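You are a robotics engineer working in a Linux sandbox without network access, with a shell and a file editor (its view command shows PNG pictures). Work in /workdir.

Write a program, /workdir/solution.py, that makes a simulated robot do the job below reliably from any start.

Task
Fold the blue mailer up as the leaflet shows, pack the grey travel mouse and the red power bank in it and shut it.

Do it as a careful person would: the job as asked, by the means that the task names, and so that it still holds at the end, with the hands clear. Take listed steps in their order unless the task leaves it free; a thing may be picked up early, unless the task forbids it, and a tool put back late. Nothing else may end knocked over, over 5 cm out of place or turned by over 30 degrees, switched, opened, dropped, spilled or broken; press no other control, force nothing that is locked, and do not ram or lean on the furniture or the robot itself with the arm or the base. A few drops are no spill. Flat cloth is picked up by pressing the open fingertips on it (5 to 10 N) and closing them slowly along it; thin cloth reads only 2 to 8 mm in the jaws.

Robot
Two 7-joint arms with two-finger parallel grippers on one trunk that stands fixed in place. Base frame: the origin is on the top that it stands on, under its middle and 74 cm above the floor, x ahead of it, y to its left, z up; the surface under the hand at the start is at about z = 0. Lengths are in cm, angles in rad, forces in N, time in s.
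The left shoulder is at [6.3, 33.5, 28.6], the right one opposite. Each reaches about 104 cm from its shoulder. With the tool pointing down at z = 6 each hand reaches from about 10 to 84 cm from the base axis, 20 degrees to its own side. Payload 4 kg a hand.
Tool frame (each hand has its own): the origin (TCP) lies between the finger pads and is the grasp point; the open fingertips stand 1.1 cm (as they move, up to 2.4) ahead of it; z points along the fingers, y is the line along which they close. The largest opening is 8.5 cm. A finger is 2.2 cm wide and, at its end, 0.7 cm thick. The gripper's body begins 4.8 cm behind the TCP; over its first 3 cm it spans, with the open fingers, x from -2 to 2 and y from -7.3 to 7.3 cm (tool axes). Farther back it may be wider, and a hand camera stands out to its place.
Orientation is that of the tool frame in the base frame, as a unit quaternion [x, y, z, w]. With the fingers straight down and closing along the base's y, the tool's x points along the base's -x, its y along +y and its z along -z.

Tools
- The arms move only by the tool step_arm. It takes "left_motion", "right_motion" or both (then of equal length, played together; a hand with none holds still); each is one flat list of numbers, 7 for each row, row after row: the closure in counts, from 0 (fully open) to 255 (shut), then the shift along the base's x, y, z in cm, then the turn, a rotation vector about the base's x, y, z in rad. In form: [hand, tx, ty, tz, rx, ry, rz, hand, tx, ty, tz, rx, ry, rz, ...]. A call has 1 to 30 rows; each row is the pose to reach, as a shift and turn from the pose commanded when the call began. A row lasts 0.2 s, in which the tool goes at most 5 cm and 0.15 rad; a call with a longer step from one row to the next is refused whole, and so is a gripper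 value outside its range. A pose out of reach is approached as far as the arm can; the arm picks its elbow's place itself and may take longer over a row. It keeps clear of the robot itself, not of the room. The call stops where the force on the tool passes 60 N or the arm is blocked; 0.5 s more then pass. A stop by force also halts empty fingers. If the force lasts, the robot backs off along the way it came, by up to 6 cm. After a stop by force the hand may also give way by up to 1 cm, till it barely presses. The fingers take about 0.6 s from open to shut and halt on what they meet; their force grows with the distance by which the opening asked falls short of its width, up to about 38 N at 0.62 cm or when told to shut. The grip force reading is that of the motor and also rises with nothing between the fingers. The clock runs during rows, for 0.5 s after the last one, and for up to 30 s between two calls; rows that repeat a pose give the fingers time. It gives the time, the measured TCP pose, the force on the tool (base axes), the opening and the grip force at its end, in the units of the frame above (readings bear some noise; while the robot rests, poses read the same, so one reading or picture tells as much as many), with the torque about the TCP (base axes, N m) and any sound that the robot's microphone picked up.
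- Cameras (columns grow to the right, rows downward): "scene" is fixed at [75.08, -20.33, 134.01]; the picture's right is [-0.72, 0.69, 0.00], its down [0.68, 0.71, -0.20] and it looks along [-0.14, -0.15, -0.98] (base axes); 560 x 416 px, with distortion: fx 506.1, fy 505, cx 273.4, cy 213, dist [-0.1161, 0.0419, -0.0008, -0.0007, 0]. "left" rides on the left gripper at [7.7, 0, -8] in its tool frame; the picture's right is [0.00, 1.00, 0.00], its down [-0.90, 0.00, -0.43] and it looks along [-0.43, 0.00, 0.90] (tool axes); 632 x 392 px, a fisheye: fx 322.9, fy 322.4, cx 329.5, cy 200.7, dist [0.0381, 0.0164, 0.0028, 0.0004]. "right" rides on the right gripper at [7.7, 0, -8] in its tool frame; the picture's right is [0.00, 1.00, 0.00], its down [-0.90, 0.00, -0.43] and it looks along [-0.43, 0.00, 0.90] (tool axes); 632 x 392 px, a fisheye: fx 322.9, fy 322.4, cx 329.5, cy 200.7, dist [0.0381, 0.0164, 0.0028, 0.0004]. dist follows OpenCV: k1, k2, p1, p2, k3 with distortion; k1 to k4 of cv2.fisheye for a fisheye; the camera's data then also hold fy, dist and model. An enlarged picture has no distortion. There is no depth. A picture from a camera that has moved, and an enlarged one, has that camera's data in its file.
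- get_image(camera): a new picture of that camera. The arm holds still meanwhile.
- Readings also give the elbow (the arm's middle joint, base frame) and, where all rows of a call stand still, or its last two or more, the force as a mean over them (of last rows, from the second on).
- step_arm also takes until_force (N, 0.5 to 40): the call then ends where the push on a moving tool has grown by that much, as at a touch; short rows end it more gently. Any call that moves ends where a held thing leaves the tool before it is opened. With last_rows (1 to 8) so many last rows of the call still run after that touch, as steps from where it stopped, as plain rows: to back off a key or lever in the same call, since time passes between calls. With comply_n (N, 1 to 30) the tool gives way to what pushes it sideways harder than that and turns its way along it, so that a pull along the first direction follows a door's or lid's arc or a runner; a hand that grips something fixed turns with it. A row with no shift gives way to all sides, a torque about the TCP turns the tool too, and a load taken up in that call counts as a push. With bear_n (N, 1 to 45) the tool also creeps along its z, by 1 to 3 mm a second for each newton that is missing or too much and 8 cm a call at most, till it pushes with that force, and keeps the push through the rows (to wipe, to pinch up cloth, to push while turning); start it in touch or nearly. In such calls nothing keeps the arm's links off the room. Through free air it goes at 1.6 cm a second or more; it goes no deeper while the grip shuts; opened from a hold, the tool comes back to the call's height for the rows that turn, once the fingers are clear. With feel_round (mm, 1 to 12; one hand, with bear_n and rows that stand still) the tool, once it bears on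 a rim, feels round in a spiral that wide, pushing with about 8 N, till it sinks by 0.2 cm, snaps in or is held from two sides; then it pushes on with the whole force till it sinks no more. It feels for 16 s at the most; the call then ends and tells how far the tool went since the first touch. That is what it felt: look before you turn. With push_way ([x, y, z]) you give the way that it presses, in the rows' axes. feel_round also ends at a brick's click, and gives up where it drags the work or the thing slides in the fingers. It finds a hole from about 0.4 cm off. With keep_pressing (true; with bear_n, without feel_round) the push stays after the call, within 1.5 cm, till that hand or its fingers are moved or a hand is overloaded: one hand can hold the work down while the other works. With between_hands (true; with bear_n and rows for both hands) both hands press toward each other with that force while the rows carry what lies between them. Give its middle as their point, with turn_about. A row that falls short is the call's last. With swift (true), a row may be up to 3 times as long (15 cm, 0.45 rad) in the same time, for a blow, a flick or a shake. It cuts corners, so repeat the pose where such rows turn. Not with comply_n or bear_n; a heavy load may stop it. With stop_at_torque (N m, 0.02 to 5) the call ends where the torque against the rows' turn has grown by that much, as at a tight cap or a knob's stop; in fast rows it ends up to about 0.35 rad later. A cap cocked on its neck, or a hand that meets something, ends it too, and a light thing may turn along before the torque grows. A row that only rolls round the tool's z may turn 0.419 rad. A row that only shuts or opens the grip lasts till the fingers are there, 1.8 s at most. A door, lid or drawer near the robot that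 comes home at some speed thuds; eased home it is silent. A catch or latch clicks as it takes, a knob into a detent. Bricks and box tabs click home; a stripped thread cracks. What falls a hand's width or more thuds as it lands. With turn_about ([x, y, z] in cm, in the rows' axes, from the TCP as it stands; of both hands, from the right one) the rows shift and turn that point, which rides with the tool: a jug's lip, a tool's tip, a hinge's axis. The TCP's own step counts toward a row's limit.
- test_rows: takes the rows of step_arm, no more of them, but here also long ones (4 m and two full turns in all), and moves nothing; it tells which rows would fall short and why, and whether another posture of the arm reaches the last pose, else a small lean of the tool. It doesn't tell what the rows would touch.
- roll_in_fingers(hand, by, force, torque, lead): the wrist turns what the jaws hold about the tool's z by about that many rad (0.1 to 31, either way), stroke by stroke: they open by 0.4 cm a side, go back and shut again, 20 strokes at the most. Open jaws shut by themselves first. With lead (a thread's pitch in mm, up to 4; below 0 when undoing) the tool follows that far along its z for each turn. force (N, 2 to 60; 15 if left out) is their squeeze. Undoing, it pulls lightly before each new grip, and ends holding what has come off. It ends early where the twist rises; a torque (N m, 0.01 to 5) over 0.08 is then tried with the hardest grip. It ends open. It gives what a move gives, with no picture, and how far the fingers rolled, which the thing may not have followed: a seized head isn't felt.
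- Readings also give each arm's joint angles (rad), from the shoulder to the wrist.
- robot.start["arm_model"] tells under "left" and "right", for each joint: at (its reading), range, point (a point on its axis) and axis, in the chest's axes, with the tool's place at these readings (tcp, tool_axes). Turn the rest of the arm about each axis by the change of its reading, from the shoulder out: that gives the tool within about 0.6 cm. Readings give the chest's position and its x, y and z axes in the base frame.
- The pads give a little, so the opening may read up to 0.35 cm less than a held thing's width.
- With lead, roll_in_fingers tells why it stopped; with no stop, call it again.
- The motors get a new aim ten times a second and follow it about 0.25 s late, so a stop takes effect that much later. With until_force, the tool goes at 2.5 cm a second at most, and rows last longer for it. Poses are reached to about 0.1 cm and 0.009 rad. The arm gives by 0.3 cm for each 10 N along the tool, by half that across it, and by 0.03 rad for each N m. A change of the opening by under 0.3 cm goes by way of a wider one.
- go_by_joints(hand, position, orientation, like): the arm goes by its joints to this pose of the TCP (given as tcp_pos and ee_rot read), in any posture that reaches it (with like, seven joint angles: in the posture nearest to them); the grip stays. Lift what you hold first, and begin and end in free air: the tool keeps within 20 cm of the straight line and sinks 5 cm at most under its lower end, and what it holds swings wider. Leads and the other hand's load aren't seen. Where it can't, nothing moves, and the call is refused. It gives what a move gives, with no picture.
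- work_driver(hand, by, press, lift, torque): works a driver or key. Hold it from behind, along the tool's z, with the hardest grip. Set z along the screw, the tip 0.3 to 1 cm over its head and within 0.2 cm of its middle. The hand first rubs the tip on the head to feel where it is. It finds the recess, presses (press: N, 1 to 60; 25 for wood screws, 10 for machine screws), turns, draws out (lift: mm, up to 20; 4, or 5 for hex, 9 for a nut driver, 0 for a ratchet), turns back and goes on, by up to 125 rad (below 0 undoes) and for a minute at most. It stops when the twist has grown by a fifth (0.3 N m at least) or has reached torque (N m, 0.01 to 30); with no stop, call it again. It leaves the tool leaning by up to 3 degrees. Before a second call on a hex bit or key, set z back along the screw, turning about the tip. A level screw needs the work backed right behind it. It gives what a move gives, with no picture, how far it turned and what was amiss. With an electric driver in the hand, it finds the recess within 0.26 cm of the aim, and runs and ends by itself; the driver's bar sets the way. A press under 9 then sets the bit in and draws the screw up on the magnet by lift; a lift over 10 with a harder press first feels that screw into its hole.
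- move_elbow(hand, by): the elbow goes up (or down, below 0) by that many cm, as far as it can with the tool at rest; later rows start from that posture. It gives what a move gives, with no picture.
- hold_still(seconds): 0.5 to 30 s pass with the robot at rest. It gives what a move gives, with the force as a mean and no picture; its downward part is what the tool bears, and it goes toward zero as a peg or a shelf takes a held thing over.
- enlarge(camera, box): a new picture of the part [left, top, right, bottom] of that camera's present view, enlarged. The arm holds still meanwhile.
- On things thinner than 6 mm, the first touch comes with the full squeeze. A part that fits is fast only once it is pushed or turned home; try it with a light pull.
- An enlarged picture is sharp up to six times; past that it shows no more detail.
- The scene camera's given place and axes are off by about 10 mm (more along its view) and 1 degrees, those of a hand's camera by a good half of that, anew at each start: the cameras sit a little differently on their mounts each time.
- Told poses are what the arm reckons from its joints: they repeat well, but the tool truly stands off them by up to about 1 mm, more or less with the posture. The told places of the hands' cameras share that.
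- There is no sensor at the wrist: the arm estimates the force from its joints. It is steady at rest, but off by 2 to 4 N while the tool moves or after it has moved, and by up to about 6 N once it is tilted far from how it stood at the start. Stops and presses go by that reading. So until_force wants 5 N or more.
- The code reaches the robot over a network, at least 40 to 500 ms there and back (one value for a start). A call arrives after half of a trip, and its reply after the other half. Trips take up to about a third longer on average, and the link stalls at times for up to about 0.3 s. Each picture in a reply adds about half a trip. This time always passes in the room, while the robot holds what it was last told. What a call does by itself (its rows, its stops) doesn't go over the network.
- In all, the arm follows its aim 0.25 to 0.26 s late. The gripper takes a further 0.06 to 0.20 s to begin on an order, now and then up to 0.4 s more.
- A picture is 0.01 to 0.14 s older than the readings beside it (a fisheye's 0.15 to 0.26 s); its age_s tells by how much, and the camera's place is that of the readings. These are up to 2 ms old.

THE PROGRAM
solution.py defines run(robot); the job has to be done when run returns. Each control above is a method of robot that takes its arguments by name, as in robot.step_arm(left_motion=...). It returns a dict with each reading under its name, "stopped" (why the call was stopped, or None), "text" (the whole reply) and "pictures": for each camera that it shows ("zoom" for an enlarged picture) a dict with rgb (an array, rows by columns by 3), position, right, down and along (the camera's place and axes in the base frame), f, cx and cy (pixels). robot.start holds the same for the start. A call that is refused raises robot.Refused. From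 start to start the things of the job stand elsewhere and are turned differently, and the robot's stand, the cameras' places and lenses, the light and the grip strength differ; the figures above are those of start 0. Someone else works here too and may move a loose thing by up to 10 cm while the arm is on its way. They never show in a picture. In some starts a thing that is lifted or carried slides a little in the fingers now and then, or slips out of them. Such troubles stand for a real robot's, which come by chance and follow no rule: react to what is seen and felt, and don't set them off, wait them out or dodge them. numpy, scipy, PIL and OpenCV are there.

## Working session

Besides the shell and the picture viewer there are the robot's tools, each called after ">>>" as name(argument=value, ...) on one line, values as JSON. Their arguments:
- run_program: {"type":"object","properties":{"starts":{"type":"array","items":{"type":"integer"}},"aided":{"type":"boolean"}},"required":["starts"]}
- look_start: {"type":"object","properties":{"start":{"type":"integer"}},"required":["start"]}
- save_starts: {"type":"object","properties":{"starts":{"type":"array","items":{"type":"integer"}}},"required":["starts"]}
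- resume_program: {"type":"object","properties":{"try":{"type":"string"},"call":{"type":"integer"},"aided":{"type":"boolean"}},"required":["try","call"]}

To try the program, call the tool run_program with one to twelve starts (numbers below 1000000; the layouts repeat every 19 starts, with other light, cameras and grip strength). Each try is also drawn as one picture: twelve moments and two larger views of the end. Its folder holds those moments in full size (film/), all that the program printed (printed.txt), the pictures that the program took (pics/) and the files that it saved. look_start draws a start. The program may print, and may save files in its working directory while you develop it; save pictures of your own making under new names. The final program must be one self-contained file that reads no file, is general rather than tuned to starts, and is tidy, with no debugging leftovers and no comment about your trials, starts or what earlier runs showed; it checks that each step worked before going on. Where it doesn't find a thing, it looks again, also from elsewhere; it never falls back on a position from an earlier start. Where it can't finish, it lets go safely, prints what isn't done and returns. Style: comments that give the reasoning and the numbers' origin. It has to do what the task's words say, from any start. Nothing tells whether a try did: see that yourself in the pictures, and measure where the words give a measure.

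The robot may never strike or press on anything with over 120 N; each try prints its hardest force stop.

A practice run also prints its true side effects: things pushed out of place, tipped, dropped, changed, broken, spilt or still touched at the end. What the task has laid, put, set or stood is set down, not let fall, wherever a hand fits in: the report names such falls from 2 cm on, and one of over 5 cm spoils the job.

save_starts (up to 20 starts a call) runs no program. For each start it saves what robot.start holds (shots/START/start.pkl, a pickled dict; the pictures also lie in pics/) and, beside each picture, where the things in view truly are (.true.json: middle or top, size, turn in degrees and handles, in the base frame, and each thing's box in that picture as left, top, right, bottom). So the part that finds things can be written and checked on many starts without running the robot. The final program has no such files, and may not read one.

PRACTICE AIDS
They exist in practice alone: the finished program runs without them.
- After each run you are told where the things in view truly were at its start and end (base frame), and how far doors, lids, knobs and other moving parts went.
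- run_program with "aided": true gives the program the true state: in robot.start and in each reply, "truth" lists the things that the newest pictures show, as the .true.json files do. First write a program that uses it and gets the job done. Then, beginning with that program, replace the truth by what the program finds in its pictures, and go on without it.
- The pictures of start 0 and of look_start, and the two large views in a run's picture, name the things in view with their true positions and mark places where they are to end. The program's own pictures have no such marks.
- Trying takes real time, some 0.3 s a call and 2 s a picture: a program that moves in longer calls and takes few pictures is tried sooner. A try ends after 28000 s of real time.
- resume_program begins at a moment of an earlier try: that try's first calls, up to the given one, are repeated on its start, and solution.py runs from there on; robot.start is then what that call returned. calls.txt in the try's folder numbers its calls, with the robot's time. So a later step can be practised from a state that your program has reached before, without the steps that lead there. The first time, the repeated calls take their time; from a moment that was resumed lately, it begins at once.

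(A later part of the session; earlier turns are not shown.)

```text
truly, parts that move: blue mailer tuck flap turns from 90 (shut) to 0 (open) degrees: -0 at the start, -0 to 109.3 on the way, 88.5 at the end; blue mailer lid turns from 90 (shut) to 0 (open) degrees: -0 at the start, -2.5 to 91.1 on the way, 91.1 at the end; blue mailer left lid wing turns from 90 (shut) to 0 (open) degrees: 0 at the start, -0.1 to 172 on the way, 91.6 at the end; blue mailer right inner wall turns from 90 (shut) to 0 (open) degrees: 0 at the start, 0 to 109.1 on the way, 97.5 at the end; blue mailer right lid wing turns from 90 (shut) to 0 (open) degrees: 0 at the start, 0 to 172 on the way, 91.5 at the end; blue mailer back wall turns from 90 (shut) to 0 (open) degrees: -0 at the start, -0.3 to 144.6 on the way, 91.2 at the end; blue mailer left back ear turns from 90 (shut) to 0 (open) degrees: 0 at the start, -16.1 to 164.6 on the way, 89.5 at the end; blue mailer right wall top turns from 90 (shut) to 0 (open) degrees: 0 at the start, 0 to 99.2 on the way, 81.8 at the end
Trouble while packing the grey travel mouse: stopped in row 20 (right hand): the held thing left the tool.
The mailer is folded, packed and shut.

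start 61: the program ran to its end; ended at 662 s after 285 calls; force stops 0; side effects: none; picture: runs/062_start61/film.png
truly, at the start (base frame, cm): blue mailer middle [60.9, -37.9, 0.2], turned 125.0 degrees; grey travel mouse middle [59.9, -64.7, 1.1], turned 98.0 degrees; blue mailer inside top [60.5, -38.2, 0.3], turned 125.0 degrees; red power bank middle [33.5, -30.1, 0.9], turned -106.0 degrees; leaflet middle [30.4, -68.0, 13.3], turned 132.0 degrees; dishcloth middle [15.9, 5.5, 1.6], its own corners [[14.9, -0.6, 0.2], [6.7, 1.9, 0.1], [20.9, 16.9, 0.1], [30.6, 0.1, 0.1]], 33% lying open; blue mailer tuck flap middle [39.2, -53.1, 0.2], turned to -0.0 degrees (shut 90.0, open 0.0); blue mailer right inner wall middle [49.5, -21.6, 0.2], turned to 0.0 degrees (shut 90.0, open 0.0); blue mailer lid middle [46.2, -48.2, 0.2], turned to -0.0 degrees (shut 90.0, open 0.0); blue mailer left lid wing middle [52.4, -57.3, 0.2], turned to 0.0 degrees (shut 90.0, open 0.0); blue mailer right wall top middle [51.4, -24.4, 0.2], turned to 0.0 degrees (shut 90.0, open 0.0); blue mailer right lid wing middle [39.8, -39.2, 0.2], turned to 0.0 degrees (shut 90.0, open 0.0); blue mailer back wall middle [53.4, -43.1, 0.2], turned to -0.0 degrees (shut 90.0, open 0.0); blue mailer left back ear middle [60.5, -53.0, 0.2], turned to 0.0 degrees (shut 90.0, open 0.0); blue mailer right outer wall middle [53.4, -27.3, 0.2], turned to -0.0 degrees (shut 90.0, open 0.0); blue mailer right front ear middle [61.2, -22.9, 0.2], turned to -0.0 degrees (shut 90.0, open 0.0)
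truly, at the end (base frame, cm): blue mailer middle [46.4, -23.4, 0.2], turned 96.0 degrees; blue mailer right wall top middle [45.3, -14.0, 6.5], turned to 82.6 degrees (shut 90.0, open 0.0); blue mailer left wall top middle [47.5, -32.9, 6.5], turned to 85.3 degrees (shut 90.0, open 0.0); blue mailer right front ear middle [48.9, -13.6, 3.4], turned to 89.5 degrees (shut 90.0, open 0.0); blue mailer right outer wall middle [45.3, -13.6, 3.3], turned to 89.6 degrees (shut 90.0, open 0.0); blue mailer right lid wing middle [45.4, -14.9, 3.9], turned to 93.7 degrees (shut 90.0, open 0.0); blue mailer right inner wall middle [45.4, -14.3, 3.4], turned to 96.7 degrees (shut 90.0, open 0.0); blue mailer left front ear middle [51.1, -32.5, 3.4], turned to 89.5 degrees (shut 90.0, open 0.0); blue mailer left outer wall middle [47.5, -33.2, 3.3], turned to 89.6 degrees (shut 90.0, open 0.0); blue mailer left lid wing middle [47.3, -32.0, 3.9], turned to 92.9 degrees (shut 90.0, open 0.0); blue mailer left inner wall middle [47.4, -32.5, 3.4], turned to 94.0 degrees (shut 90.0, open 0.0); blue mailer lid middle [46.4, -23.4, 6.2], turned to 91.1 degrees (shut 90.0, open 0.0); blue mailer tuck flap middle [52.0, -22.8, 3.2], turned to 88.4 degrees (shut 90.0, open 0.0); blue mailer front wall middle [52.6, -22.7, 3.3], turned to 83.8 degrees (shut 90.0, open 0.0); blue mailer back wall middle [40.6, -24.1, 3.3], turned to 91.2 degrees (shut 90.0, open 0.0); leaflet middle [30.4, -68.0, 13.3], turned 132.0 degrees
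truly, parts that move: blue mailer tuck flap turns from 90 (shut) to 0 (open) degrees: -0 at the start, -0 to 109.2 on the way, 88.4 at the end; blue mailer right inner wall turns from 90 (shut) to 0 (open) degrees: 0 at the start, -2.2 to 104 on the way, 96.7 at the end; blue mailer lid turns from 90 (shut) to 0 (open) degrees: -0 at the start, -0.8 to 91.1 on the way, 91.1 at the end; blue mailer left lid wing turns from 90 (shut) to 0 (open) degrees: 0 at the start, 0 to 172 on the way, 92.9 at the end; blue mailer right wall top turns from 90 (shut) to 0 (open) degrees: 0 at the start, -2.5 to 99.5 on the way, 82.6 at the end; blue mailer right lid wing turns from 90 (shut) to 0 (open) degrees: 0 at the start, 0 to 172 on the way, 93.7 at the end; blue mailer back wall turns from 90 (shut) to 0 (open) degrees: -0 at the start, -0.4 to 144.4 on the way, 91.2 at the end; blue mailer left back ear turns from 90 (shut) to 0 (open) degrees: 0 at the start, -15.4 to 164.1 on the way, 89.5 at the end
The mailer is folded, packed and shut.

start 64: the program ran to its end; ended at 683 s after 293 calls; force stops 0; side effects: none; picture: runs/062_start64/film.png
truly, at the start (base frame, cm): blue mailer middle [57.3, -35.4, 0.2], turned 106.0 degrees; grey travel mouse middle [59.1, -65.5, 1.1], turned 164.0 degrees; blue mailer inside top [56.9, -35.6, 0.3], turned 106.0 degrees; red power bank middle [27.9, -25.2, 0.9], turned 38.0 degrees; leaflet middle [26.6, -62.5, 13.3], turned 131.0 degrees; blue mailer left lid wing middle [43.0, -51.0, 0.2], turned to 0.0 degrees (shut 90.0, open 0.0); blue mailer left back ear middle [52.1, -49.5, 0.2], turned to 0.0 degrees (shut 90.0, open 0.0); blue mailer left inner wall middle [62.8, -54.6, 0.2], turned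 to 0.0 degrees (shut 90.0, open 0.0); blue mailer left wall top middle [61.8, -51.3, 0.2], turned to 0.0 degrees (shut 90.0, open 0.0); blue mailer left outer wall middle [60.9, -47.9, 0.2], turned to -0.0 degrees (shut 90.0, open 0.0); blue mailer lid middle [40.1, -40.4, 0.2], turned to -0.0 degrees (shut 90.0, open 0.0); blue mailer back wall middle [48.6, -37.9, 0.2], turned to -0.0 degrees (shut 90.0, open 0.0); blue mailer right inner wall middle [51.9, -16.3, 0.2], turned to 0.0 degrees (shut 90.0, open 0.0); blue mailer tuck flap middle [31.9, -42.7, 0.2], turned to -0.0 degrees (shut 90.0, open 0.0); dishcloth middle [15.9, 5.5, 1.6], its own corners [[14.9, -0.7, 0.2], [6.7, 1.9, 0.1], [20.9, 16.9, 0.1], [30.6, 0.1, 0.1]], 33% lying open; blue mailer right wall top middle [52.8, -19.6, 0.2], turned to 0.0 degrees (shut 90.0, open 0.0)
truly, at the end (base frame, cm): blue mailer middle [45.0, -22.4, 0.2], turned 95.0 degrees; blue mailer left wall top middle [45.8, -31.9, 6.5], turned to 84.5 degrees (shut 90.0, open 0.0); blue mailer right wall top middle [44.3, -12.9, 6.5], turned to 83.4 degrees (shut 90.0, open 0.0); blue mailer left outer wall middle [45.8, -32.2, 3.3], turned to 89.6 degrees (shut 90.0, open 0.0); blue mailer right outer wall middle [44.3, -12.6, 3.3], turned to 89.6 degrees (shut 90.0, open 0.0); blue mailer left lid wing middle [45.7, -31.0, 3.9], turned to 92.4 degrees (shut 90.0, open 0.0); blue mailer right lid wing middle [44.3, -13.9, 3.9], turned to 93.6 degrees (shut 90.0, open 0.0); blue mailer left inner wall middle [45.8, -31.5, 3.4], turned to 94.8 degrees (shut 90.0, open 0.0); blue mailer right inner wall middle [44.3, -13.3, 3.4], turned to 95.9 degrees (shut 90.0, open 0.0); blue mailer lid middle [45.0, -22.4, 6.2],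 turned to 91.1 degrees (shut 90.0, open 0.0); blue mailer front wall middle [51.0, -22.0, 3.3], turned to 89.1 degrees (shut 90.0, open 0.0); blue mailer tuck flap middle [50.7, -22.0, 3.2], turned to 88.5 degrees (shut 90.0, open 0.0); blue mailer back wall middle [39.2, -22.9, 3.3], turned to 91.2 degrees (shut 90.0, open 0.0); leaflet middle [26.6, -62.5, 13.3], turned 131.0 degrees; dishcloth middle [15.9, 5.5, 1.6], its own corners [[14.9, -0.7, 0.2], [6.7, 1.9, 0.1], [20.9, 16.9, 0.1], [30.6, 0.1, 0.1]], 33% lying open; red plug middle [78.7, -62.1, 0.6], turned 135.0 degrees
truly, parts that move: blue mailer left lid wing turns from 90 (shut) to 0 (open) degrees: 0 at the start, 0 to 172 on the way, 92.4 at the end; blue mailer left back ear turns from 90 (shut) to 0 (open) degrees: 0 at the start, -17.9 to 165.8 on the way, 89.5 at the end; blue mailer left inner wall turns from 90 (shut) to 0 (open) degrees: 0 at the start, -0.1 to 108 on the way, 94.8 at the end; blue mailer left wall top turns from 90 (shut) to 0 (open) degrees: 0 at the start, 0 to 99.2 on the way, 84.5 at the end; blue mailer left outer wall turns from 90 (shut) to 0 (open) degrees: -0 at the start, -0 to 90.5 on the way, 89.6 at the end; blue mailer lid turns from 90 (shut) to 0 (open) degrees: -0 at the start, -0.5 to 91.1 on the way, 91.1 at the end; blue mailer back wall turns from 90 (shut) to 0 (open) degrees: -0 at the start, -0.3 to 145.5 on the way, 91.2 at the end; blue mailer right inner wall turns from 90 (shut) to 0 (open) degrees: 0 at the start, -1.4 to 108.3 on the way, 95.9 at the end
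The mailer is folded, packed and shut.

start 65: the program ran to its end; ended at 561 s after 268 calls; force stops 0; side effects: none; picture: runs/062_start65/film.png
truly, at the start (base frame, cm): blue mailer middle [61.8, -37.3, 0.2], turned 116.0 degrees; grey travel mouse middle [58.8, -66.5, 1.1], turned 12.0 degrees; blue mailer inside top [61.4, -37.4, 0.3], turned 116.0 degrees; red power bank middle [24.3, -39.2, 0.9], turned 67.0 degrees; leaflet middle [24.1, -62.1, 13.3], turned 134.0 degrees; blue mailer right inner wall middle [53.0, -19.4, 0.2], turned to 0.0 degrees (shut 90.0, open 0.0); blue mailer left lid wing middle [50.5, -55.1, 0.2], turned to 0.0 degrees (shut 90.0, open 0.0); blue mailer tuck flap middle [38.0, -48.9, 0.2], turned to -0.0 degrees (shut 90.0, open 0.0); blue mailer right wall top middle [54.5, -22.5, 0.2], turned to 0.0 degrees (shut 90.0, open 0.0); blue mailer right front ear middle [64.4, -22.4, 0.2], turned to -0.0 degrees (shut 90.0, open 0.0); blue mailer lid middle [45.7, -45.2, 0.2], turned to -0.0 degrees (shut 90.0, open 0.0); blue mailer right outer wall middle [56.0, -25.6, 0.2], turned to -0.0 degrees (shut 90.0, open 0.0); blue mailer left back ear middle [59.1, -52.1, 0.2], turned to 0.0 degrees (shut 90.0, open 0.0); blue mailer right back ear middle [48.4, -30.3, 0.2], turned to 0.0 degrees (shut 90.0, open 0.0); blue mailer back wall middle [53.6, -41.2, 0.2], turned to -0.0 degrees (shut 90.0, open 0.0); blue mailer right lid wing middle [40.7, -35.3, 0.2], turned to 0.0 degrees (shut 90.0, open 0.0)
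truly, at the end (base frame, cm): blue mailer middle [45.6, -22.8, 0.2], turned 94.0 degrees; blue mailer right wall top middle [45.1, -13.3, 6.5], turned to 83.2 degrees (shut 90.0, open 0.0); blue mailer left wall top middle [46.2, -32.3, 6.5], turned to 85.7 degrees (shut 90.0, open 0.0); blue mailer right front ear middle [48.6, -13.0, 3.4], turned to 89.5 degrees (shut 90.0, open 0.0); blue mailer right outer wall middle [45.0, -12.9, 3.3], turned to 89.6 degrees (shut 90.0, open 0.0); blue mailer right lid wing middle [45.1, -14.2, 3.9], turned to 92.2 degrees (shut 90.0, open 0.0); blue mailer left front ear middle [49.7, -32.0, 3.4], turned to 89.5 degrees (shut 90.0, open 0.0); blue mailer left outer wall middle [46.2, -32.6, 3.3], turned to 89.6 degrees (shut 90.0, open 0.0); blue mailer right inner wall middle [45.1, -13.6, 3.4], turned to 96.1 degrees (shut 90.0, open 0.0); blue mailer left lid wing middle [46.1, -31.3, 3.9], turned to 92.6 degrees (shut 90.0, open 0.0); blue mailer left inner wall middle [46.2, -31.9, 3.4], turned to 93.6 degrees (shut 90.0, open 0.0); blue mailer lid middle [45.6, -22.8, 6.2], turned to 91.1 degrees (shut 90.0, open 0.0); blue mailer front wall middle [51.8, -22.4, 3.3], turned to 85.5 degrees (shut 90.0, open 0.0); blue mailer tuck flap middle [51.3, -22.4, 3.2], turned to 88.4 degrees (shut 90.0, open 0.0); blue mailer back wall middle [39.8, -23.1, 3.3], turned to 91.2 degrees (shut 90.0, open 0.0); leaflet middle [24.1, -62.1, 13.3], turned 134.0 degrees
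truly, parts that move: blue mailer right inner wall turns from 90 (shut) to 0 (open) degrees: 0 at the start, 0 to 109 on the way, 96.1 at the end; blue mailer left lid wing turns from 90 (shut) to 0 (open) degrees: 0 at the start, 0 to 172 on the way, 92.6 at the end; blue mailer tuck flap turns from 90 (shut) to 0 (open) degrees: -0 at the start, -0 to 111.8 on the way, 88.4 at the end; blue mailer right wall top turns from 90 (shut) to 0 (open) degrees: 0 at the start, 0 to 99.2 on the way, 83.2 at the end; blue mailer right front ear turns from 90 (shut) to 0 (open) degrees: -0 at the start, -16.7 to 161.3 on the way, 89.5 at the end; blue mailer lid turns from 90 (shut) to 0 (open) degrees: -0 at the start, -1.4 to 91.1 on the way, 91.1 at the end; blue mailer right outer wall turns from 90 (shut) to 0 (open) degrees: -0 at the start, -0.1 to 91 on the way, 89.6 at the end; blue mailer left back ear turns from 90 (shut) to 0 (open) degrees: 0 at the start, -16.2 to 165.2 on the way, 89.5 at the end
The mailer is folded, packed and shut.

start 66: the program ran to its end; ended at 666 s after 286 calls; force stops 0; side effects: none; picture: runs/062_start66/film.png
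truly, at the start (base frame, cm): blue mailer middle [58.8, -30.5, 0.2], turned 125.0 degrees; grey travel mouse middle [61.4, -70.9, 1.1], turned -76.0 degrees; blue mailer inside top [58.5, -30.7, 0.3], turned 125.0 degrees; red power bank middle [30.2, -31.2, 0.9], turned 42.0 degrees; leaflet middle [24.4, -63.2, 13.3], turned 134.0 degrees; blue mailer tuck flap middle [37.3, -45.9, 0.2], turned to -0.0 degrees (shut 90.0, open 0.0); blue mailer lid middle [44.2, -40.9, 0.2], turned to -0.0 degrees (shut 90.0, open 0.0); blue mailer right lid wing middle [37.8, -32.0, 0.2], turned to 0.0 degrees (shut 90.0, open 0.0); blue mailer right inner wall middle [47.3, -14.3, 0.2], turned to 0.0 degrees (shut 90.0, open 0.0); blue mailer right front ear middle [59.1, -15.5, 0.2], turned to -0.0 degrees (shut 90.0, open 0.0); blue mailer left lid wing middle [50.6, -49.9, 0.2], turned to 0.0 degrees (shut 90.0, open 0.0); blue mailer right wall top middle [49.3, -17.1, 0.2], turned to 0.0 degrees (shut 90.0, open 0.0); blue mailer right outer wall middle [51.3, -19.9, 0.2], turned to -0.0 degrees (shut 90.0, open 0.0); blue mailer back wall middle [51.4, -35.8, 0.2], turned to -0.0 degrees (shut 90.0, open 0.0); blue mailer right back ear middle [44.5, -25.8, 0.2], turned to 0.0 degrees (shut 90.0, open 0.0); blue mailer left back ear middle [58.6, -45.5, 0.2], turned to 0.0 degrees (shut 90.0, open 0.0)
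truly, at the end (base frame, cm): blue mailer middle [47.0, -21.2, 0.2], turned 90.0 degrees; blue mailer right wall top middle [46.9, -11.7, 6.5], turned to 80.0 degrees (shut 90.0, open 0.0); blue mailer left wall top middle [47.0, -30.7, 6.5], turned to 77.9 degrees (shut 90.0, open 0.0); blue mailer right front ear middle [50.6, -11.7, 3.4], turned to 89.5 degrees (shut 90.0, open 0.0); blue mailer right outer wall middle [46.9, -11.4, 3.3], turned to 89.6 degrees (shut 90.0, open 0.0); blue mailer left front ear middle [50.6, -30.7, 3.4], turned to 89.5 degrees (shut 90.0, open 0.0); blue mailer left outer wall middle [47.0, -31.0, 3.3], turned to 89.7 degrees (shut 90.0, open 0.0); blue mailer right lid wing middle [46.9, -12.6, 3.9], turned to 93.1 degrees (shut 90.0, open 0.0); blue mailer right inner wall middle [46.9, -12.1, 3.5], turned to 99.2 degrees (shut 90.0, open 0.0); blue mailer left lid wing middle [46.9, -29.7, 3.9], turned to 93.7 degrees (shut 90.0, open 0.0); blue mailer left inner wall middle [47.0, -30.3, 3.5], turned to 101.3 degrees (shut 90.0, open 0.0); blue mailer lid middle [46.9, -21.2, 6.2], turned to 91.1 degrees (shut 90.0, open 0.0); blue mailer tuck flap middle [52.6, -21.2, 3.2], turned to 88.4 degrees (shut 90.0, open 0.0); blue mailer front wall middle [53.2, -21.2, 3.3], turned to 83.5 degrees (shut 90.0, open 0.0); blue mailer back wall middle [41.1, -21.2, 3.3], turned to 91.2 degrees (shut 90.0, open 0.0); leaflet middle [24.4, -63.2, 13.3], turned 134.0 degrees
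truly, parts that move: blue mailer tuck flap turns from 90 (shut) to 0 (open) degrees: -0 at the start, -0 to 110.3 on the way, 88.4 at the end; blue mailer lid turns from 90 (shut) to 0 (open) degrees: -0 at the start, -1.6 to 91.1 on the way, 91.1 at the end; blue mailer right lid wing turns from 90 (shut) to 0 (open) degrees: 0 at the start, 0 to 172 on the way, 93.1 at the end; blue mailer right inner wall turns from 90 (shut) to 0 (open) degrees: 0 at the start, 0 to 108.8 on the way, 99.2 at the end; blue mailer right front ear turns from 90 (shut) to 0 (open) degrees: -0 at the start, -15.5 to 162.8 on the way, 89.5 at the end; blue mailer left lid wing turns from 90 (shut) to 0 (open) degrees: 0 at the start, 0 to 172 on the way, 93.7 at the end; blue mailer right wall top turns from 90 (shut) to 0 (open) degrees: 0 at the start, 0 to 90.3 on the way, 80 at the end; blue mailer right outer wall turns from 90 (shut) to 0 (open) degrees: -0 at the start, -0.1 to 90.4 on the way, 89.6 at the end
The mailer is folded, packed and shut.

start 67: the program ran to its end; ended at 672 s after 302 calls; force stops 0; side effects: none; picture: runs/062_start67/film.png
truly, at the start (base frame, cm): blue mailer middle [57.7, -34.6, 0.2], turned 129.0 degrees; grey travel mouse middle [57.5, -67.2, 1.1], turned 82.0 degrees; blue mailer inside top [57.3, -34.9, 0.3], turned 129.0 degrees; red power bank middle [26.0, -45.2, 0.9], turned -174.0 degrees; blue mailer left lid wing middle [50.7, -54.6, 0.2], turned to 0.0 degrees (shut 90.0, open 0.0); leaflet middle [37.0, -72.6, 13.3], turned 135.0 degrees; blue mailer lid middle [43.8, -46.0, 0.2], turned to -0.0 degrees (shut 90.0, open 0.0); blue mailer left back ear middle [58.4, -49.7, 0.2], turned to 0.0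 degrees (shut 90.0, open 0.0); blue mailer tuck flap middle [37.2, -51.4, 0.2], turned to -0.0 degrees (shut 90.0, open 0.0); blue mailer back wall middle [50.6, -40.4, 0.2], turned to -0.0 degrees (shut 90.0, open 0.0); blue mailer right inner wall middle [45.0, -19.2, 0.2], turned to 0.0 degrees (shut 90.0, open 0.0); dishcloth middle [15.9, 5.5, 1.6], its own corners [[14.9, -0.7, 0.2], [6.7, 1.9, 0.1], [20.9, 16.9, 0.1], [30.6, 0.1, 0.1]], 33% lying open; blue mailer right wall top middle [47.2, -21.9, 0.2], turned to 0.0 degrees (shut 90.0, open 0.0); blue mailer left outer wall middle [65.9, -44.7, 0.2], turned to -0.0 degrees (shut 90.0, open 0.0); blue mailer left wall top middle [68.1, -47.4, 0.2], turned to 0.0 degrees (shut 90.0, open 0.0); blue mailer right lid wing middle [36.7, -37.5, 0.2], turned to 0.0 degrees (shut 90.0, open 0.0)
truly, at the end (base frame, cm): blue mailer middle [47.5, -21.4, 0.2], turned 92.0 degrees; blue mailer right wall top middle [47.1, -11.9, 6.5], turned to 82.1 degrees (shut 90.0, open 0.0); blue mailer left wall top middle [47.8, -30.9, 6.5], turned to 83.7 degrees (shut 90.0, open 0.0); blue mailer right outer wall middle [47.1, -11.5, 3.3], turned to 89.6 degrees (shut 90.0, open 0.0); blue mailer left outer wall middle [47.8, -31.2, 3.3], turned to 89.6 degrees (shut 90.0, open 0.0); blue mailer left lid wing middle [47.7, -30.0, 3.9], turned to 92.5 degrees (shut 90.0, open 0.0); blue mailer right lid wing middle [47.1, -12.8, 3.9], turned to 93.8 degrees (shut 90.0, open 0.0); blue mailer left front ear middle [51.2, -30.8, 3.2], turned to 89.5 degrees (shut 90.0, open 0.0); blue mailer right inner wall middle [47.2, -12.2, 3.4], turned to 97.1 degrees (shut 90.0, open 0.0); blue mailer left inner wall middle [47.8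, -30.5, 3.4], turned to 95.6 degrees (shut 90.0, open 0.0); blue mailer lid middle [47.5, -21.4, 6.2], turned to 91.1 degrees (shut 90.0, open 0.0); blue mailer front wall middle [53.4, -21.2, 3.3], turned to 89.1 degrees (shut 90.0, open 0.0); blue mailer tuck flap middle [53.1, -21.2, 3.2], turned to 88.5 degrees (shut 90.0, open 0.0); blue mailer back wall middle [41.7, -21.6, 3.3], turned to 91.2 degrees (shut 90.0, open 0.0); leaflet middle [37.0, -72.6, 13.3], turned 135.0 degrees; dishcloth middle [15.9, 5.5, 1.6], its own corners [[14.9, -0.7, 0.2], [6.7, 1.9, 0.1], [20.9, 16.9, 0.1], [30.6, 0.1, 0.1]], 33% lying open
truly, parts that move: blue mailer left lid wing turns from 90 (shut) to 0 (open) degrees: 0 at the start, 0 to 172 on the way, 92.5 at the end; blue mailer lid turns from 90 (shut) to 0 (open) degrees: -0 at the start, -2 to 91.1 on the way, 91.1 at the end; blue mailer left back ear turns from 90 (shut) to 0 (open) degrees: 0 at the start, -17.1 to 165.4 on the way, 89.5 at the end; blue mailer tuck flap turns from 90 (shut) to 0 (open) degrees: -0 at the start, -0 to 123.8 on the way, 88.5 at the end; blue mailer back wall turns from 90 (shut) to 0 (open) degrees: -0 at the start, -0.4 to 144.9 on the way, 91.2 at the end; blue mailer right inner wall turns from 90 (shut) to 0 (open) degrees: 0 at the start, 0 to 109.6 on the way, 97.1 at the end; blue mailer right wall top turns from 90 (shut) to 0 (open) degrees: 0 at the start, 0 to 99.2 on the way, 82.1 at the end; blue mailer left outer wall turns from 90 (shut) to 0 (open) degrees: -0 at the start, -0 to 90.4 on the way, 89.6 at the end
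The mailer is folded, packed and shut.

start 68: the program ran to its end; ended at 698 s after 293 calls; force stops 0; side effects: none; picture: runs/062_start68/film.png
truly, at the start (base frame, cm): blue mailer middle [52.7, -33.7, 0.2], turned 142.0 degrees; grey travel mouse middle [65.1, -61.4, 1.1], turned 146.0 degrees; blue mailer inside top [52.5, -34.0, 0.3], turned 142.0 degrees; red power bank middle [30.9, -30.5, 0.9], turned -22.0 degrees; blue mailer lid middle [41.7, -47.8, 0.2], turned to -0.0 degrees (shut 90.0, open 0.0); blue mailer left lid wing middle [50.3, -54.7, 0.2], turned to 0.0 degrees (shut 90.0, open 0.0); blue mailer back wall middle [47.1, -40.8, 0.2], turned to -0.0 degrees (shut 90.0, open 0.0); blue mailer left back ear middle [56.8, -48.2, 0.2], turned to 0.0 degrees (shut 90.0, open 0.0); blue mailer tuck flap middle [36.4, -54.5, 0.2], turned to -0.0 degrees (shut 90.0, open 0.0); leaflet middle [26.5, -64.5, 13.3], turned 134.0 degrees; blue mailer right front ear middle [48.7, -19.2, 0.2], turned to -0.0 degrees (shut 90.0, open 0.0); blue mailer right lid wing middle [32.9, -41.1, 0.2], turned to 0.0 degrees (shut 90.0, open 0.0); blue mailer left outer wall middle [63.0, -41.7, 0.2], turned to -0.0 degrees (shut 90.0, open 0.0); blue mailer right back ear middle [37.7, -33.2, 0.2], turned to 0.0 degrees (shut 90.0, open 0.0); blue mailer left wall top middle [65.7, -43.8, 0.2], turned to 0.0 degrees (shut 90.0, open 0.0); blue mailer front wall middle [58.3, -26.6, 0.2], turned to 0.0 degrees (shut 90.0, open 0.0)
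truly, at the end (base frame, cm): blue mailer middle [46.3, -22.6, 0.2], turned 97.0 degrees; blue mailer right wall top middle [45.1, -13.2, 6.5], turned to 82.3 degrees (shut 90.0, open 0.0); blue mailer left wall top middle [47.6, -32.1, 6.5], turned to 87.3 degrees (shut 90.0, open 0.0); blue mailer right outer wall middle [45.1, -12.8, 3.3], turned to 89.6 degrees (shut 90.0, open 0.0); blue mailer right lid wing middle [45.2, -14.1, 3.9], turned to 92.1 degrees (shut 90.0, open 0.0); blue mailer right inner wall middle [45.2, -13.6, 3.4], turned to 97.0 degrees (shut 90.0, open 0.0); blue mailer left outer wall middle [47.6, -32.4, 3.3], turned to 89.6 degrees (shut 90.0, open 0.0); blue mailer left lid wing middle [47.4, -31.1, 3.9], turned to 93.4 degrees (shut 90.0, open 0.0); blue mailer left inner wall middle [47.5, -31.7, 3.4], turned to 92.0 degrees (shut 90.0, open 0.0); blue mailer lid middle [46.3, -22.6, 6.2], turned to 91.1 degrees (shut 90.0, open 0.0); blue mailer front wall middle [52.2, -21.9, 3.3], turned to 89.1 degrees (shut 90.0, open 0.0); blue mailer tuck flap middle [51.9, -21.9, 3.2], turned to 88.5 degrees (shut 90.0, open 0.0); blue mailer back wall middle [40.5, -23.4, 3.3], turned to 91.2 degrees (shut 90.0, open 0.0); leaflet middle [26.5, -64.5, 13.3], turned 134.0 degrees; dishcloth middle [15.9, 5.5, 1.6], its own corners [[14.9, -0.7, 0.2], [6.7, 1.9, 0.1], [20.9, 16.9, 0.1], [30.6, 0.1, 0.1]], 33% lying open; red plug middle [78.7, -62.1, 0.6], turned 135.0 degrees
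truly, parts that move: blue mailer lid turns from 90 (shut) to 0 (open) degrees: -0 at the start, -1.9 to 91.1 on the way, 91.1 at the end; blue mailer left lid wing turns from 90 (shut) to 0 (open) degrees: 0 at the start, 0 to 172 on the way, 93.4 at the end; blue mailer back wall turns from 90 (shut) to 0 (open) degrees: -0 at the start, -0.4 to 143.9 on the way, 91.2 at the end; blue mailer left back ear turns from 90 (shut) to 0 (open) degrees: 0 at the start, -14.5 to 165.1 on the way, 89.5 at the end; blue mailer tuck flap turns from 90 (shut) to 0 (open) degrees: -0 at the start, -0 to 108.7 on the way, 88.5 at the end; blue mailer right front ear turns from 90 (shut) to 0 (open) degrees: -0 at the start, -17.3 to 163.9 on the way, 89.5 at the end; blue mailer right lid wing turns from 90 (shut) to 0 (open) degrees: 0 at the start, 0 to 172 on the way, 92.1 at the end; blue mailer left outer wall turns from 90 (shut) to 0 (open) degrees: -0 at the start, -0 to 90.4 on the way, 89.6 at the end
The mailer is folded, packed and shut.

start 69: the program ran to its end; ended at 674 s after 270 calls; force stops 0; side effects: none; picture: runs/062_start69/film.png
truly, at the start (base frame, cm): blue mailer middle [55.2, -37.3, 0.2], turned 103.0 degrees; grey travel mouse middle [64.8, -63.0, 1.1], turned 60.0 degrees; blue mailer inside top [54.8, -37.4, 0.3], turned 103.0 degrees; red power bank middle [30.6, -25.0, 0.9], turned -160.0 degrees; leaflet middle [30.4, -65.5, 13.3], turned 137.0 degrees; blue mailer left lid wing middle [40.2, -52.2, 0.2], turned to 0.0 degrees (shut 90.0, open 0.0); blue mailer left back ear middle [49.3, -51.1, 0.2], turned to 0.0 degrees (shut 90.0, open 0.0); blue mailer lid middle [37.7, -41.4, 0.2], turned to -0.0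 degrees (shut 90.0, open 0.0); blue mailer back wall middle [46.4, -39.4, 0.2], turned to -0.0 degrees (shut 90.0, open 0.0); blue mailer tuck flap middle [29.4, -43.4, 0.2], turned to -0.0 degrees (shut 90.0, open 0.0); blue mailer left outer wall middle [58.2, -50.0, 0.2], turned to 0.0 degrees (shut 90.0, open 0.0); blue mailer left wall top middle [59.0, -53.4, 0.2], turned to -0.0 degrees (shut 90.0, open 0.0); blue mailer left inner wall middle [59.7, -56.7, 0.2], turned to -0.0 degrees (shut 90.0, open 0.0); blue mailer right inner wall middle [50.7, -17.9, 0.2], turned to 0.0 degrees (shut 90.0, open 0.0); blue mailer right lid wing middle [35.1, -30.7, 0.2], turned to 0.0 degrees (shut 90.0, open 0.0); blue mailer right back ear middle [43.8, -27.5, 0.2], turned to 0.0 degrees (shut 90.0, open 0.0)
truly, at the end (base frame, cm): blue mailer middle [46.9, -22.6, 0.2], turned 94.0 degrees; blue mailer right wall top middle [46.3, -13.1, 6.5], turned to 82.2 degrees (shut 90.0, open 0.0); blue mailer left wall top middle [47.5, -32.1, 6.5], turned to 85.4 degrees (shut 90.0, open 0.0); blue mailer right outer wall middle [46.3, -12.8, 3.3], turned to 89.6 degrees (shut 90.0, open 0.0); blue mailer right lid wing middle [46.3, -14.1, 3.9], turned to 94.6 degrees (shut 90.0, open 0.0); blue mailer right inner wall middle [46.3, -13.5, 3.4], turned to 97.1 degrees (shut 90.0, open 0.0); blue mailer left outer wall middle [47.6, -32.5, 3.3], turned to 89.6 degrees (shut 90.0, open 0.0); blue mailer left lid wing middle [47.4, -31.3, 3.9], turned to 90.9 degrees (shut 90.0, open 0.0); blue mailer left inner wall middle [47.5, -31.8, 3.4], turned to 93.9 degrees (shut 90.0, open 0.0); blue mailer lid middle [46.9, -22.6, 6.2], turned to 91.1 degrees (shut 90.0, open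 0.0); blue mailer front wall middle [52.8, -22.2, 3.3], turned to 89.1 degrees (shut 90.0, open 0.0); blue mailer tuck flap middle [52.5, -22.3, 3.2], turned to 88.5 degrees (shut 90.0, open 0.0); blue mailer back wall middle [41.1, -23.0, 3.3], turned to 91.2 degrees (shut 90.0, open 0.0); leaflet middle [30.4, -65.5, 13.3], turned 137.0 degrees; dishcloth middle [15.9, 5.5, 1.6], its own corners [[14.9, -0.6, 0.2], [6.7, 1.9, 0.1], [20.9, 16.9, 0.1], [30.6, 0.1, 0.1]], 33% lying open; red plug middle [78.8, -62.1, 0.6], turned 135.0 degrees
truly, parts that move: blue mailer left lid wing turns from 90 (shut) to 0 (open) degrees: 0 at the start, -0.2 to 172 on the way, 90.9 at the end; blue mailer left back ear turns from 90 (shut) to 0 (open) degrees: 0 at the start, -15.5 to 165.9 on the way, 89.5 at the end; blue mailer lid turns from 90 (shut) to 0 (open) degrees: -0 at the start, -1.5 to 91.1 on the way, 91.1 at the end; blue mailer back wall turns from 90 (shut) to 0 (open) degrees: -0 at the start, -0.4 to 144.3 on the way, 91.2 at the end; blue mailer tuck flap turns from 90 (shut) to 0 (open) degrees: -0 at the start, -0 to 109.6 on the way, 88.5 at the end; blue mailer left outer wall turns from 90 (shut) to 0 (open) degrees: 0 at the start, 0 to 90.4 on the way, 89.6 at the end; blue mailer left wall top turns from 90 (shut) to 0 (open) degrees: -0 at the start, -0 to 98.9 on the way, 85.4 at the end; blue mailer left inner wall turns from 90 (shut) to 0 (open) degrees: -0 at the start, -0 to 109.6 on the way, 93.9 at the end
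The mailer is folded, packed and shut.

start 70: the program ran to its end; ended at 640 s after 272 calls; force stops 0; side effects: none; picture: runs/062_start70/film.png
truly, at the start (base frame, cm): blue mailer middle [56.0, -32.9, 0.2], turned 126.0 degrees; grey travel mouse middle [63.7, -65.2, 1.1], turned 171.0 degrees; blue mailer inside top [55.7, -33.1, 0.3], turned 126.0 degrees; red power bank middle [24.6, -32.6, 0.9], turned 16.0 degrees; leaflet middle [29.6, -66.6, 13.3], turned 133.0 degrees; blue mailer left lid wing middle [47.9, -52.4, 0.2], turned to 0.0 degrees (shut 90.0, open 0.0); blue mailer right front ear middle [56.1, -17.8, 0.2], turned to -0.0 degrees (shut 90.0, open 0.0); blue mailer tuck flap middle [34.5, -48.4, 0.2], turned to -0.0 degrees (shut 90.0, open 0.0); blue mailer lid middle [41.4, -43.4, 0.2], turned to -0.0 degrees (shut 90.0, open 0.0); blue mailer right inner wall middle [44.3, -16.7, 0.2], turned to 0.0 degrees (shut 90.0, open 0.0); blue mailer right wall top middle [46.3, -19.5, 0.2], turned to 0.0 degrees (shut 90.0, open 0.0); blue mailer left back ear middle [55.9, -47.9, 0.2], turned to 0.0 degrees (shut 90.0, open 0.0); blue mailer right outer wall middle [48.4, -22.3, 0.2], turned to -0.0 degrees (shut 90.0, open 0.0); blue mailer back wall middle [48.6, -38.2, 0.2], turned to -0.0 degrees (shut 90.0, open 0.0); blue mailer right lid wing middle [34.9, -34.5, 0.2], turned to 0.0 degrees (shut 90.0, open 0.0); blue mailer left outer wall middle [63.6, -43.4, 0.2], turned to -0.0 degrees (shut 90.0, open 0.0)
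truly, at the end (base frame, cm): blue mailer right wall top middle [46.6, -12.6, 6.5], turned to 83.1 degrees (shut 90.0, open 0.0); blue mailer left wall top middle [46.8, -31.6, 6.5], turned to 86.3 degrees (shut 90.0, open 0.0); blue mailer right outer wall middle [46.6, -12.3, 3.3], turned to 89.6 degrees (shut 90.0, open 0.0); blue mailer right lid wing middle [46.6, -13.5, 3.9], turned to 92.7 degrees (shut 90.0, open 0.0); blue mailer right inner wall middle [46.6, -13.0, 3.4], turned to 96.2 degrees (shut 90.0, open 0.0); blue mailer left outer wall middle [46.8, -32.0, 3.3], turned to 89.6 degrees (shut 90.0, open 0.0); blue mailer left lid wing middle [46.8, -30.7, 3.9], turned to 92.5 degrees (shut 90.0, open 0.0); blue mailer left inner wall middle [46.8, -31.2, 3.4], turned to 93.0 degrees (shut 90.0, open 0.0); blue mailer lid middle [46.7, -22.1, 6.2], turned to 91.1 degrees (shut 90.0, open 0.0); blue mailer front wall middle [52.8, -22.0, 3.3], turned to 87.7 degrees (shut 90.0, open 0.0); blue mailer tuck flap middle [52.4, -22.0, 3.2], turned to 88.5 degrees (shut 90.0, open 0.0); blue mailer back wall middle [40.9, -22.2, 3.3], turned to 91.2 degrees (shut 90.0, open 0.0); leaflet middle [29.6, -66.6, 13.3], turned 133.0 degrees; dishcloth middle [15.9, 5.5, 1.6], its own corners [[14.9, -0.6, 0.2], [6.7, 1.9, 0.1], [20.9, 16.9, 0.1], [30.6, 0.1, 0.1]], 33% lying open; red plug middle [78.8, -62.1, 0.6], turned 135.0 degrees
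truly, parts that move: blue mailer left lid wing turns from 90 (shut) to 0 (open) degrees: 0 at the start, 0 to 172 on the way, 92.5 at the end; blue mailer right front ear turns from 90 (shut) to 0 (open) degrees: -0 at the start, -17.7 to 163.4 on the way, 89.5 at the end; blue mailer tuck flap turns from 90 (shut) to 0 (open) degrees: -0 at the start, -0 to 109.1 on the way, 88.5 at the end; blue mailer lid turns from 90 (shut) to 0 (open) degrees: -0 at the start, -1 to 91.1 on the way, 91.1 at the end; blue mailer right inner wall turns from 90 (shut) to 0 (open) degrees: 0 at the start, 0 to 109.1 on the way, 96.2 at the end; blue mailer right wall top turns from 90 (shut) to 0 (open) degrees: 0 at the start, 0 to 99.3 on the way, 83.1 at the end; blue mailer left back ear turns from 90 (shut) to 0 (open) degrees: 0 at the start, -16.1 to 163.5 on the way, 89.5 at the end; blue mailer right outer wall turns from 90 (shut) to 0 (open) degrees: -0 at the start, -0.1 to 90.5 on the way, 89.6 at the end
The mailer is folded, packed and shut.

start 72: the program ran to its end; ended at 57 s after 45 calls; force stops 0; side effects: none; picture: runs/062_start72/film.png
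truly, at the start (base frame, cm): blue mailer middle [58.0, -35.0, 0.2], turned 142.0 degrees; grey travel mouse middle [59.5, -65.3, 1.1], turned 92.0 degrees; blue mailer inside top [57.7, -35.3, 0.3], turned 142.0 degrees; red power bank middle [31.9, -33.5, 0.9], turned -138.0 degrees; blue mailer lid middle [47.0, -49.3, 0.2], turned to -0.0 degrees (shut 90.0, open 0.0); blue mailer tuck flap middle [41.8, -56.0, 0.2], turned to -0.0 degrees (shut 90.0, open 0.0); blue mailer left lid wing middle [55.7, -56.0, 0.2], turned to 0.0 degrees (shut 90.0, open 0.0); blue mailer back wall middle [52.4, -42.2, 0.2], turned to -0.0 degrees (shut 90.0, open 0.0); leaflet middle [27.8, -66.3, 13.3], turned 133.0 degrees; blue mailer right lid wing middle [38.2, -42.6, 0.2], turned to 0.0 degrees (shut 90.0, open 0.0); blue mailer left back ear middle [62.1, -49.5, 0.2], turned to 0.0 degrees (shut 90.0, open 0.0); blue mailer right inner wall middle [42.2, -22.9, 0.2], turned to 0.0 degrees (shut 90.0, open 0.0); blue mailer right back ear middle [42.9, -34.7, 0.2], turned to 0.0 degrees (shut 90.0, open 0.0); blue mailer right wall top middle [44.9, -25.0, 0.2], turned to 0.0 degrees (shut 90.0, open 0.0); dishcloth middle [15.9, 5.5, 1.6], its own corners [[14.9, -0.7, 0.2], [6.7, 1.9, 0.1], [20.9, 16.9, 0.1], [30.6, 0.1, 0.1]], 33% lying open; blue mailer right front ear middle [53.8, -20.6, 0.2], turned to -0.0 degrees (shut 90.0, open 0.0)
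truly, at the end (base frame, cm): blue mailer middle [58.0, -35.0, 0.2], turned 142.0 degrees; grey travel mouse middle [59.5, -65.3, 1.1], turned 92.0 degrees; blue mailer inside top [57.7, -35.3, 0.3], turned 142.0 degrees; red power bank middle [31.9, -33.5, 0.9], turned -138.0 degrees; blue mailer right inner wall middle [42.2, -22.9, 0.2], turned to 0.0 degrees (shut 90.0, open 0.0); blue mailer right wall top middle [44.9, -25.0, 0.2], turned to 0.0 degrees (shut 90.0, open 0.0); blue mailer right outer wall middle [47.7, -27.1, 0.2], turned to -0.0 degrees (shut 90.0, open 0.0); blue mailer right front ear middle [53.8, -20.6, 0.2], turned to -0.0 degrees (shut 90.0, open 0.0); blue mailer lid middle [47.0, -49.3, 0.2], turned to -0.0 degrees (shut 90.0, open 0.0); blue mailer right back ear middle [42.9, -34.7, 0.2], turned to 0.0 degrees (shut 90.0, open 0.0); blue mailer back wall middle [52.4, -42.2, 0.2], turned to -0.0 degrees (shut 90.0, open 0.0); blue mailer left lid wing middle [55.7, -56.0, 0.2], turned to 0.0 degrees (shut 90.0, open 0.0); blue mailer left back ear middle [62.1, -49.5, 0.2], turned to 0.0 degrees (shut 90.0, open 0.0); blue mailer tuck flap middle [41.8, -56.0, 0.2], turned to -0.0 degrees (shut 90.0, open 0.0); blue mailer right lid wing middle [38.2, -42.6, 0.2], turned to 0.0 degrees (shut 90.0, open 0.0); blue mailer left outer wall middle [68.3, -43.0, 0.2], turned to -0.0 degrees (shut 90.0, open 0.0)
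truly, parts that move: blue mailer lid turns from 90 (shut) to 0 (open) degrees: -0 at the start, -0 to -0 on the way, -0 at the end; blue mailer tuck flap turns from 90 (shut) to 0 (open) degrees: -0 at the start, -0 to -0 on the way, -0 at the end; blue mailer left lid wing turns from 90 (shut) to 0 (open) degrees: 0 at the start, 0 to 0 on the way, 0 at the end; blue mailer back wall turns from 90 (shut) to 0 (open) degrees: -0 at the start, -0 to -0 on the way, -0 at the end; blue mailer right lid wing turns from 90 (shut) to 0 (open) degrees: 0 at the start, 0 to 0 on the way, 0 at the end; blue mailer left back ear turns from 90 (shut) to 0 (open) degrees: 0 at the start, 0 to 0 on the way, 0 at the end; blue mailer right inner wall turns from 90 (shut) to 0 (open) degrees: 0 at the start, 0 to 0 on the way, 0 at the end; blue mailer right back ear turns from 90 (shut) to 0 (open) degrees: 0 at the start, 0 to 0 on the way, 0 at the end
Trouble while finding the mailer: the views of the flat mailer disagree.
Trouble while finding the mailer: the views of the flat mailer disagree.
Trouble while finding the mailer: the views of the flat mailer disagree.
Trouble while finding the mailer: the views of the flat mailer disagree.
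Not done: finding the mailer, and the steps after it.
```

```bash
cd /workdir; cp solution.py good_062.py; cp -r src src_062; ls runs/062_start72/pics | head -30; cat runs/062_start72/calls.txt | head -14; ls dev; python3 - <<'EOF'
import cv2,glob,numpy as np
fs=sorted(glob.glob('runs/062_start72/pics/*.png'))[:9]
ims=[cv2.resize(cv2.imread(f),(500,330)) for f in fs]
print(fs)
cv2.imwrite('pics/s.png',np.vstack([np.hstack(ims[i:i+3]) for i in (0,3,6)]))
EOF
```

```text
000_left.json
000_left.png
000_right.json
000_right.png
000_scene.json
000_scene.png
005_zoom.json
005_zoom.png
006_left.json
006_left.png
007_right.json
007_right.png
009_zoom.json
009_zoom.png
010_left.json
010_left.png
011_right.json
011_right.png
012_scene.json
012_scene.png
013_left.json
013_left.png
014_right.json
014_right.png
018_zoom.json
018_zoom.png
019_left.json
019_left.png
020_right.json
020_right.png
1 6.3 s go_by_joints
2 12.0 s go_by_joints
3 12.1 s enlarge
4 12.2 s get_image
5 12.3 s get_image
6 15.6 s step_arm
7 15.6 s enlarge
8 15.7 s get_image
9 15.8 s get_image
10 16.1 s get_image
11 16.2 s get_image
12 16.3 s get_image
13 20.9 s go_by_joints
14 25.6 s go_by_joints
arm.py
base.py
cam.py
chk.py
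col.py
draw.py
e.py
e1.py
e19.py
e2.py
e20.py
e3.py
e32.py
e40.py
ed.py
fv.py
hook.py
lay.py
lib.py
mock.py
mock2.py
mock3.py
model.py
rolls.py
rolls2.py
scan.py
st.py
st2.py
t1.py
t10.py
t2.py
t3.py
t4.py
t5.py
t6.py
t9.py
t_arm.py
['runs/062_start72/pics/000_left.png', 'runs/062_start72/pics/000_right.png', 'runs/062_start72/pics/000_scene.png', 'runs/062_start72/pics/005_zoom.png', 'runs/062_start72/pics/006_left.png', 'runs/062_start72/pics/007_right.png', 'runs/062_start72/pics/009_zoom.png', 'runs/062_start72/pics/010_left.png', 'runs/062_start72/pics/011_right.png']
```

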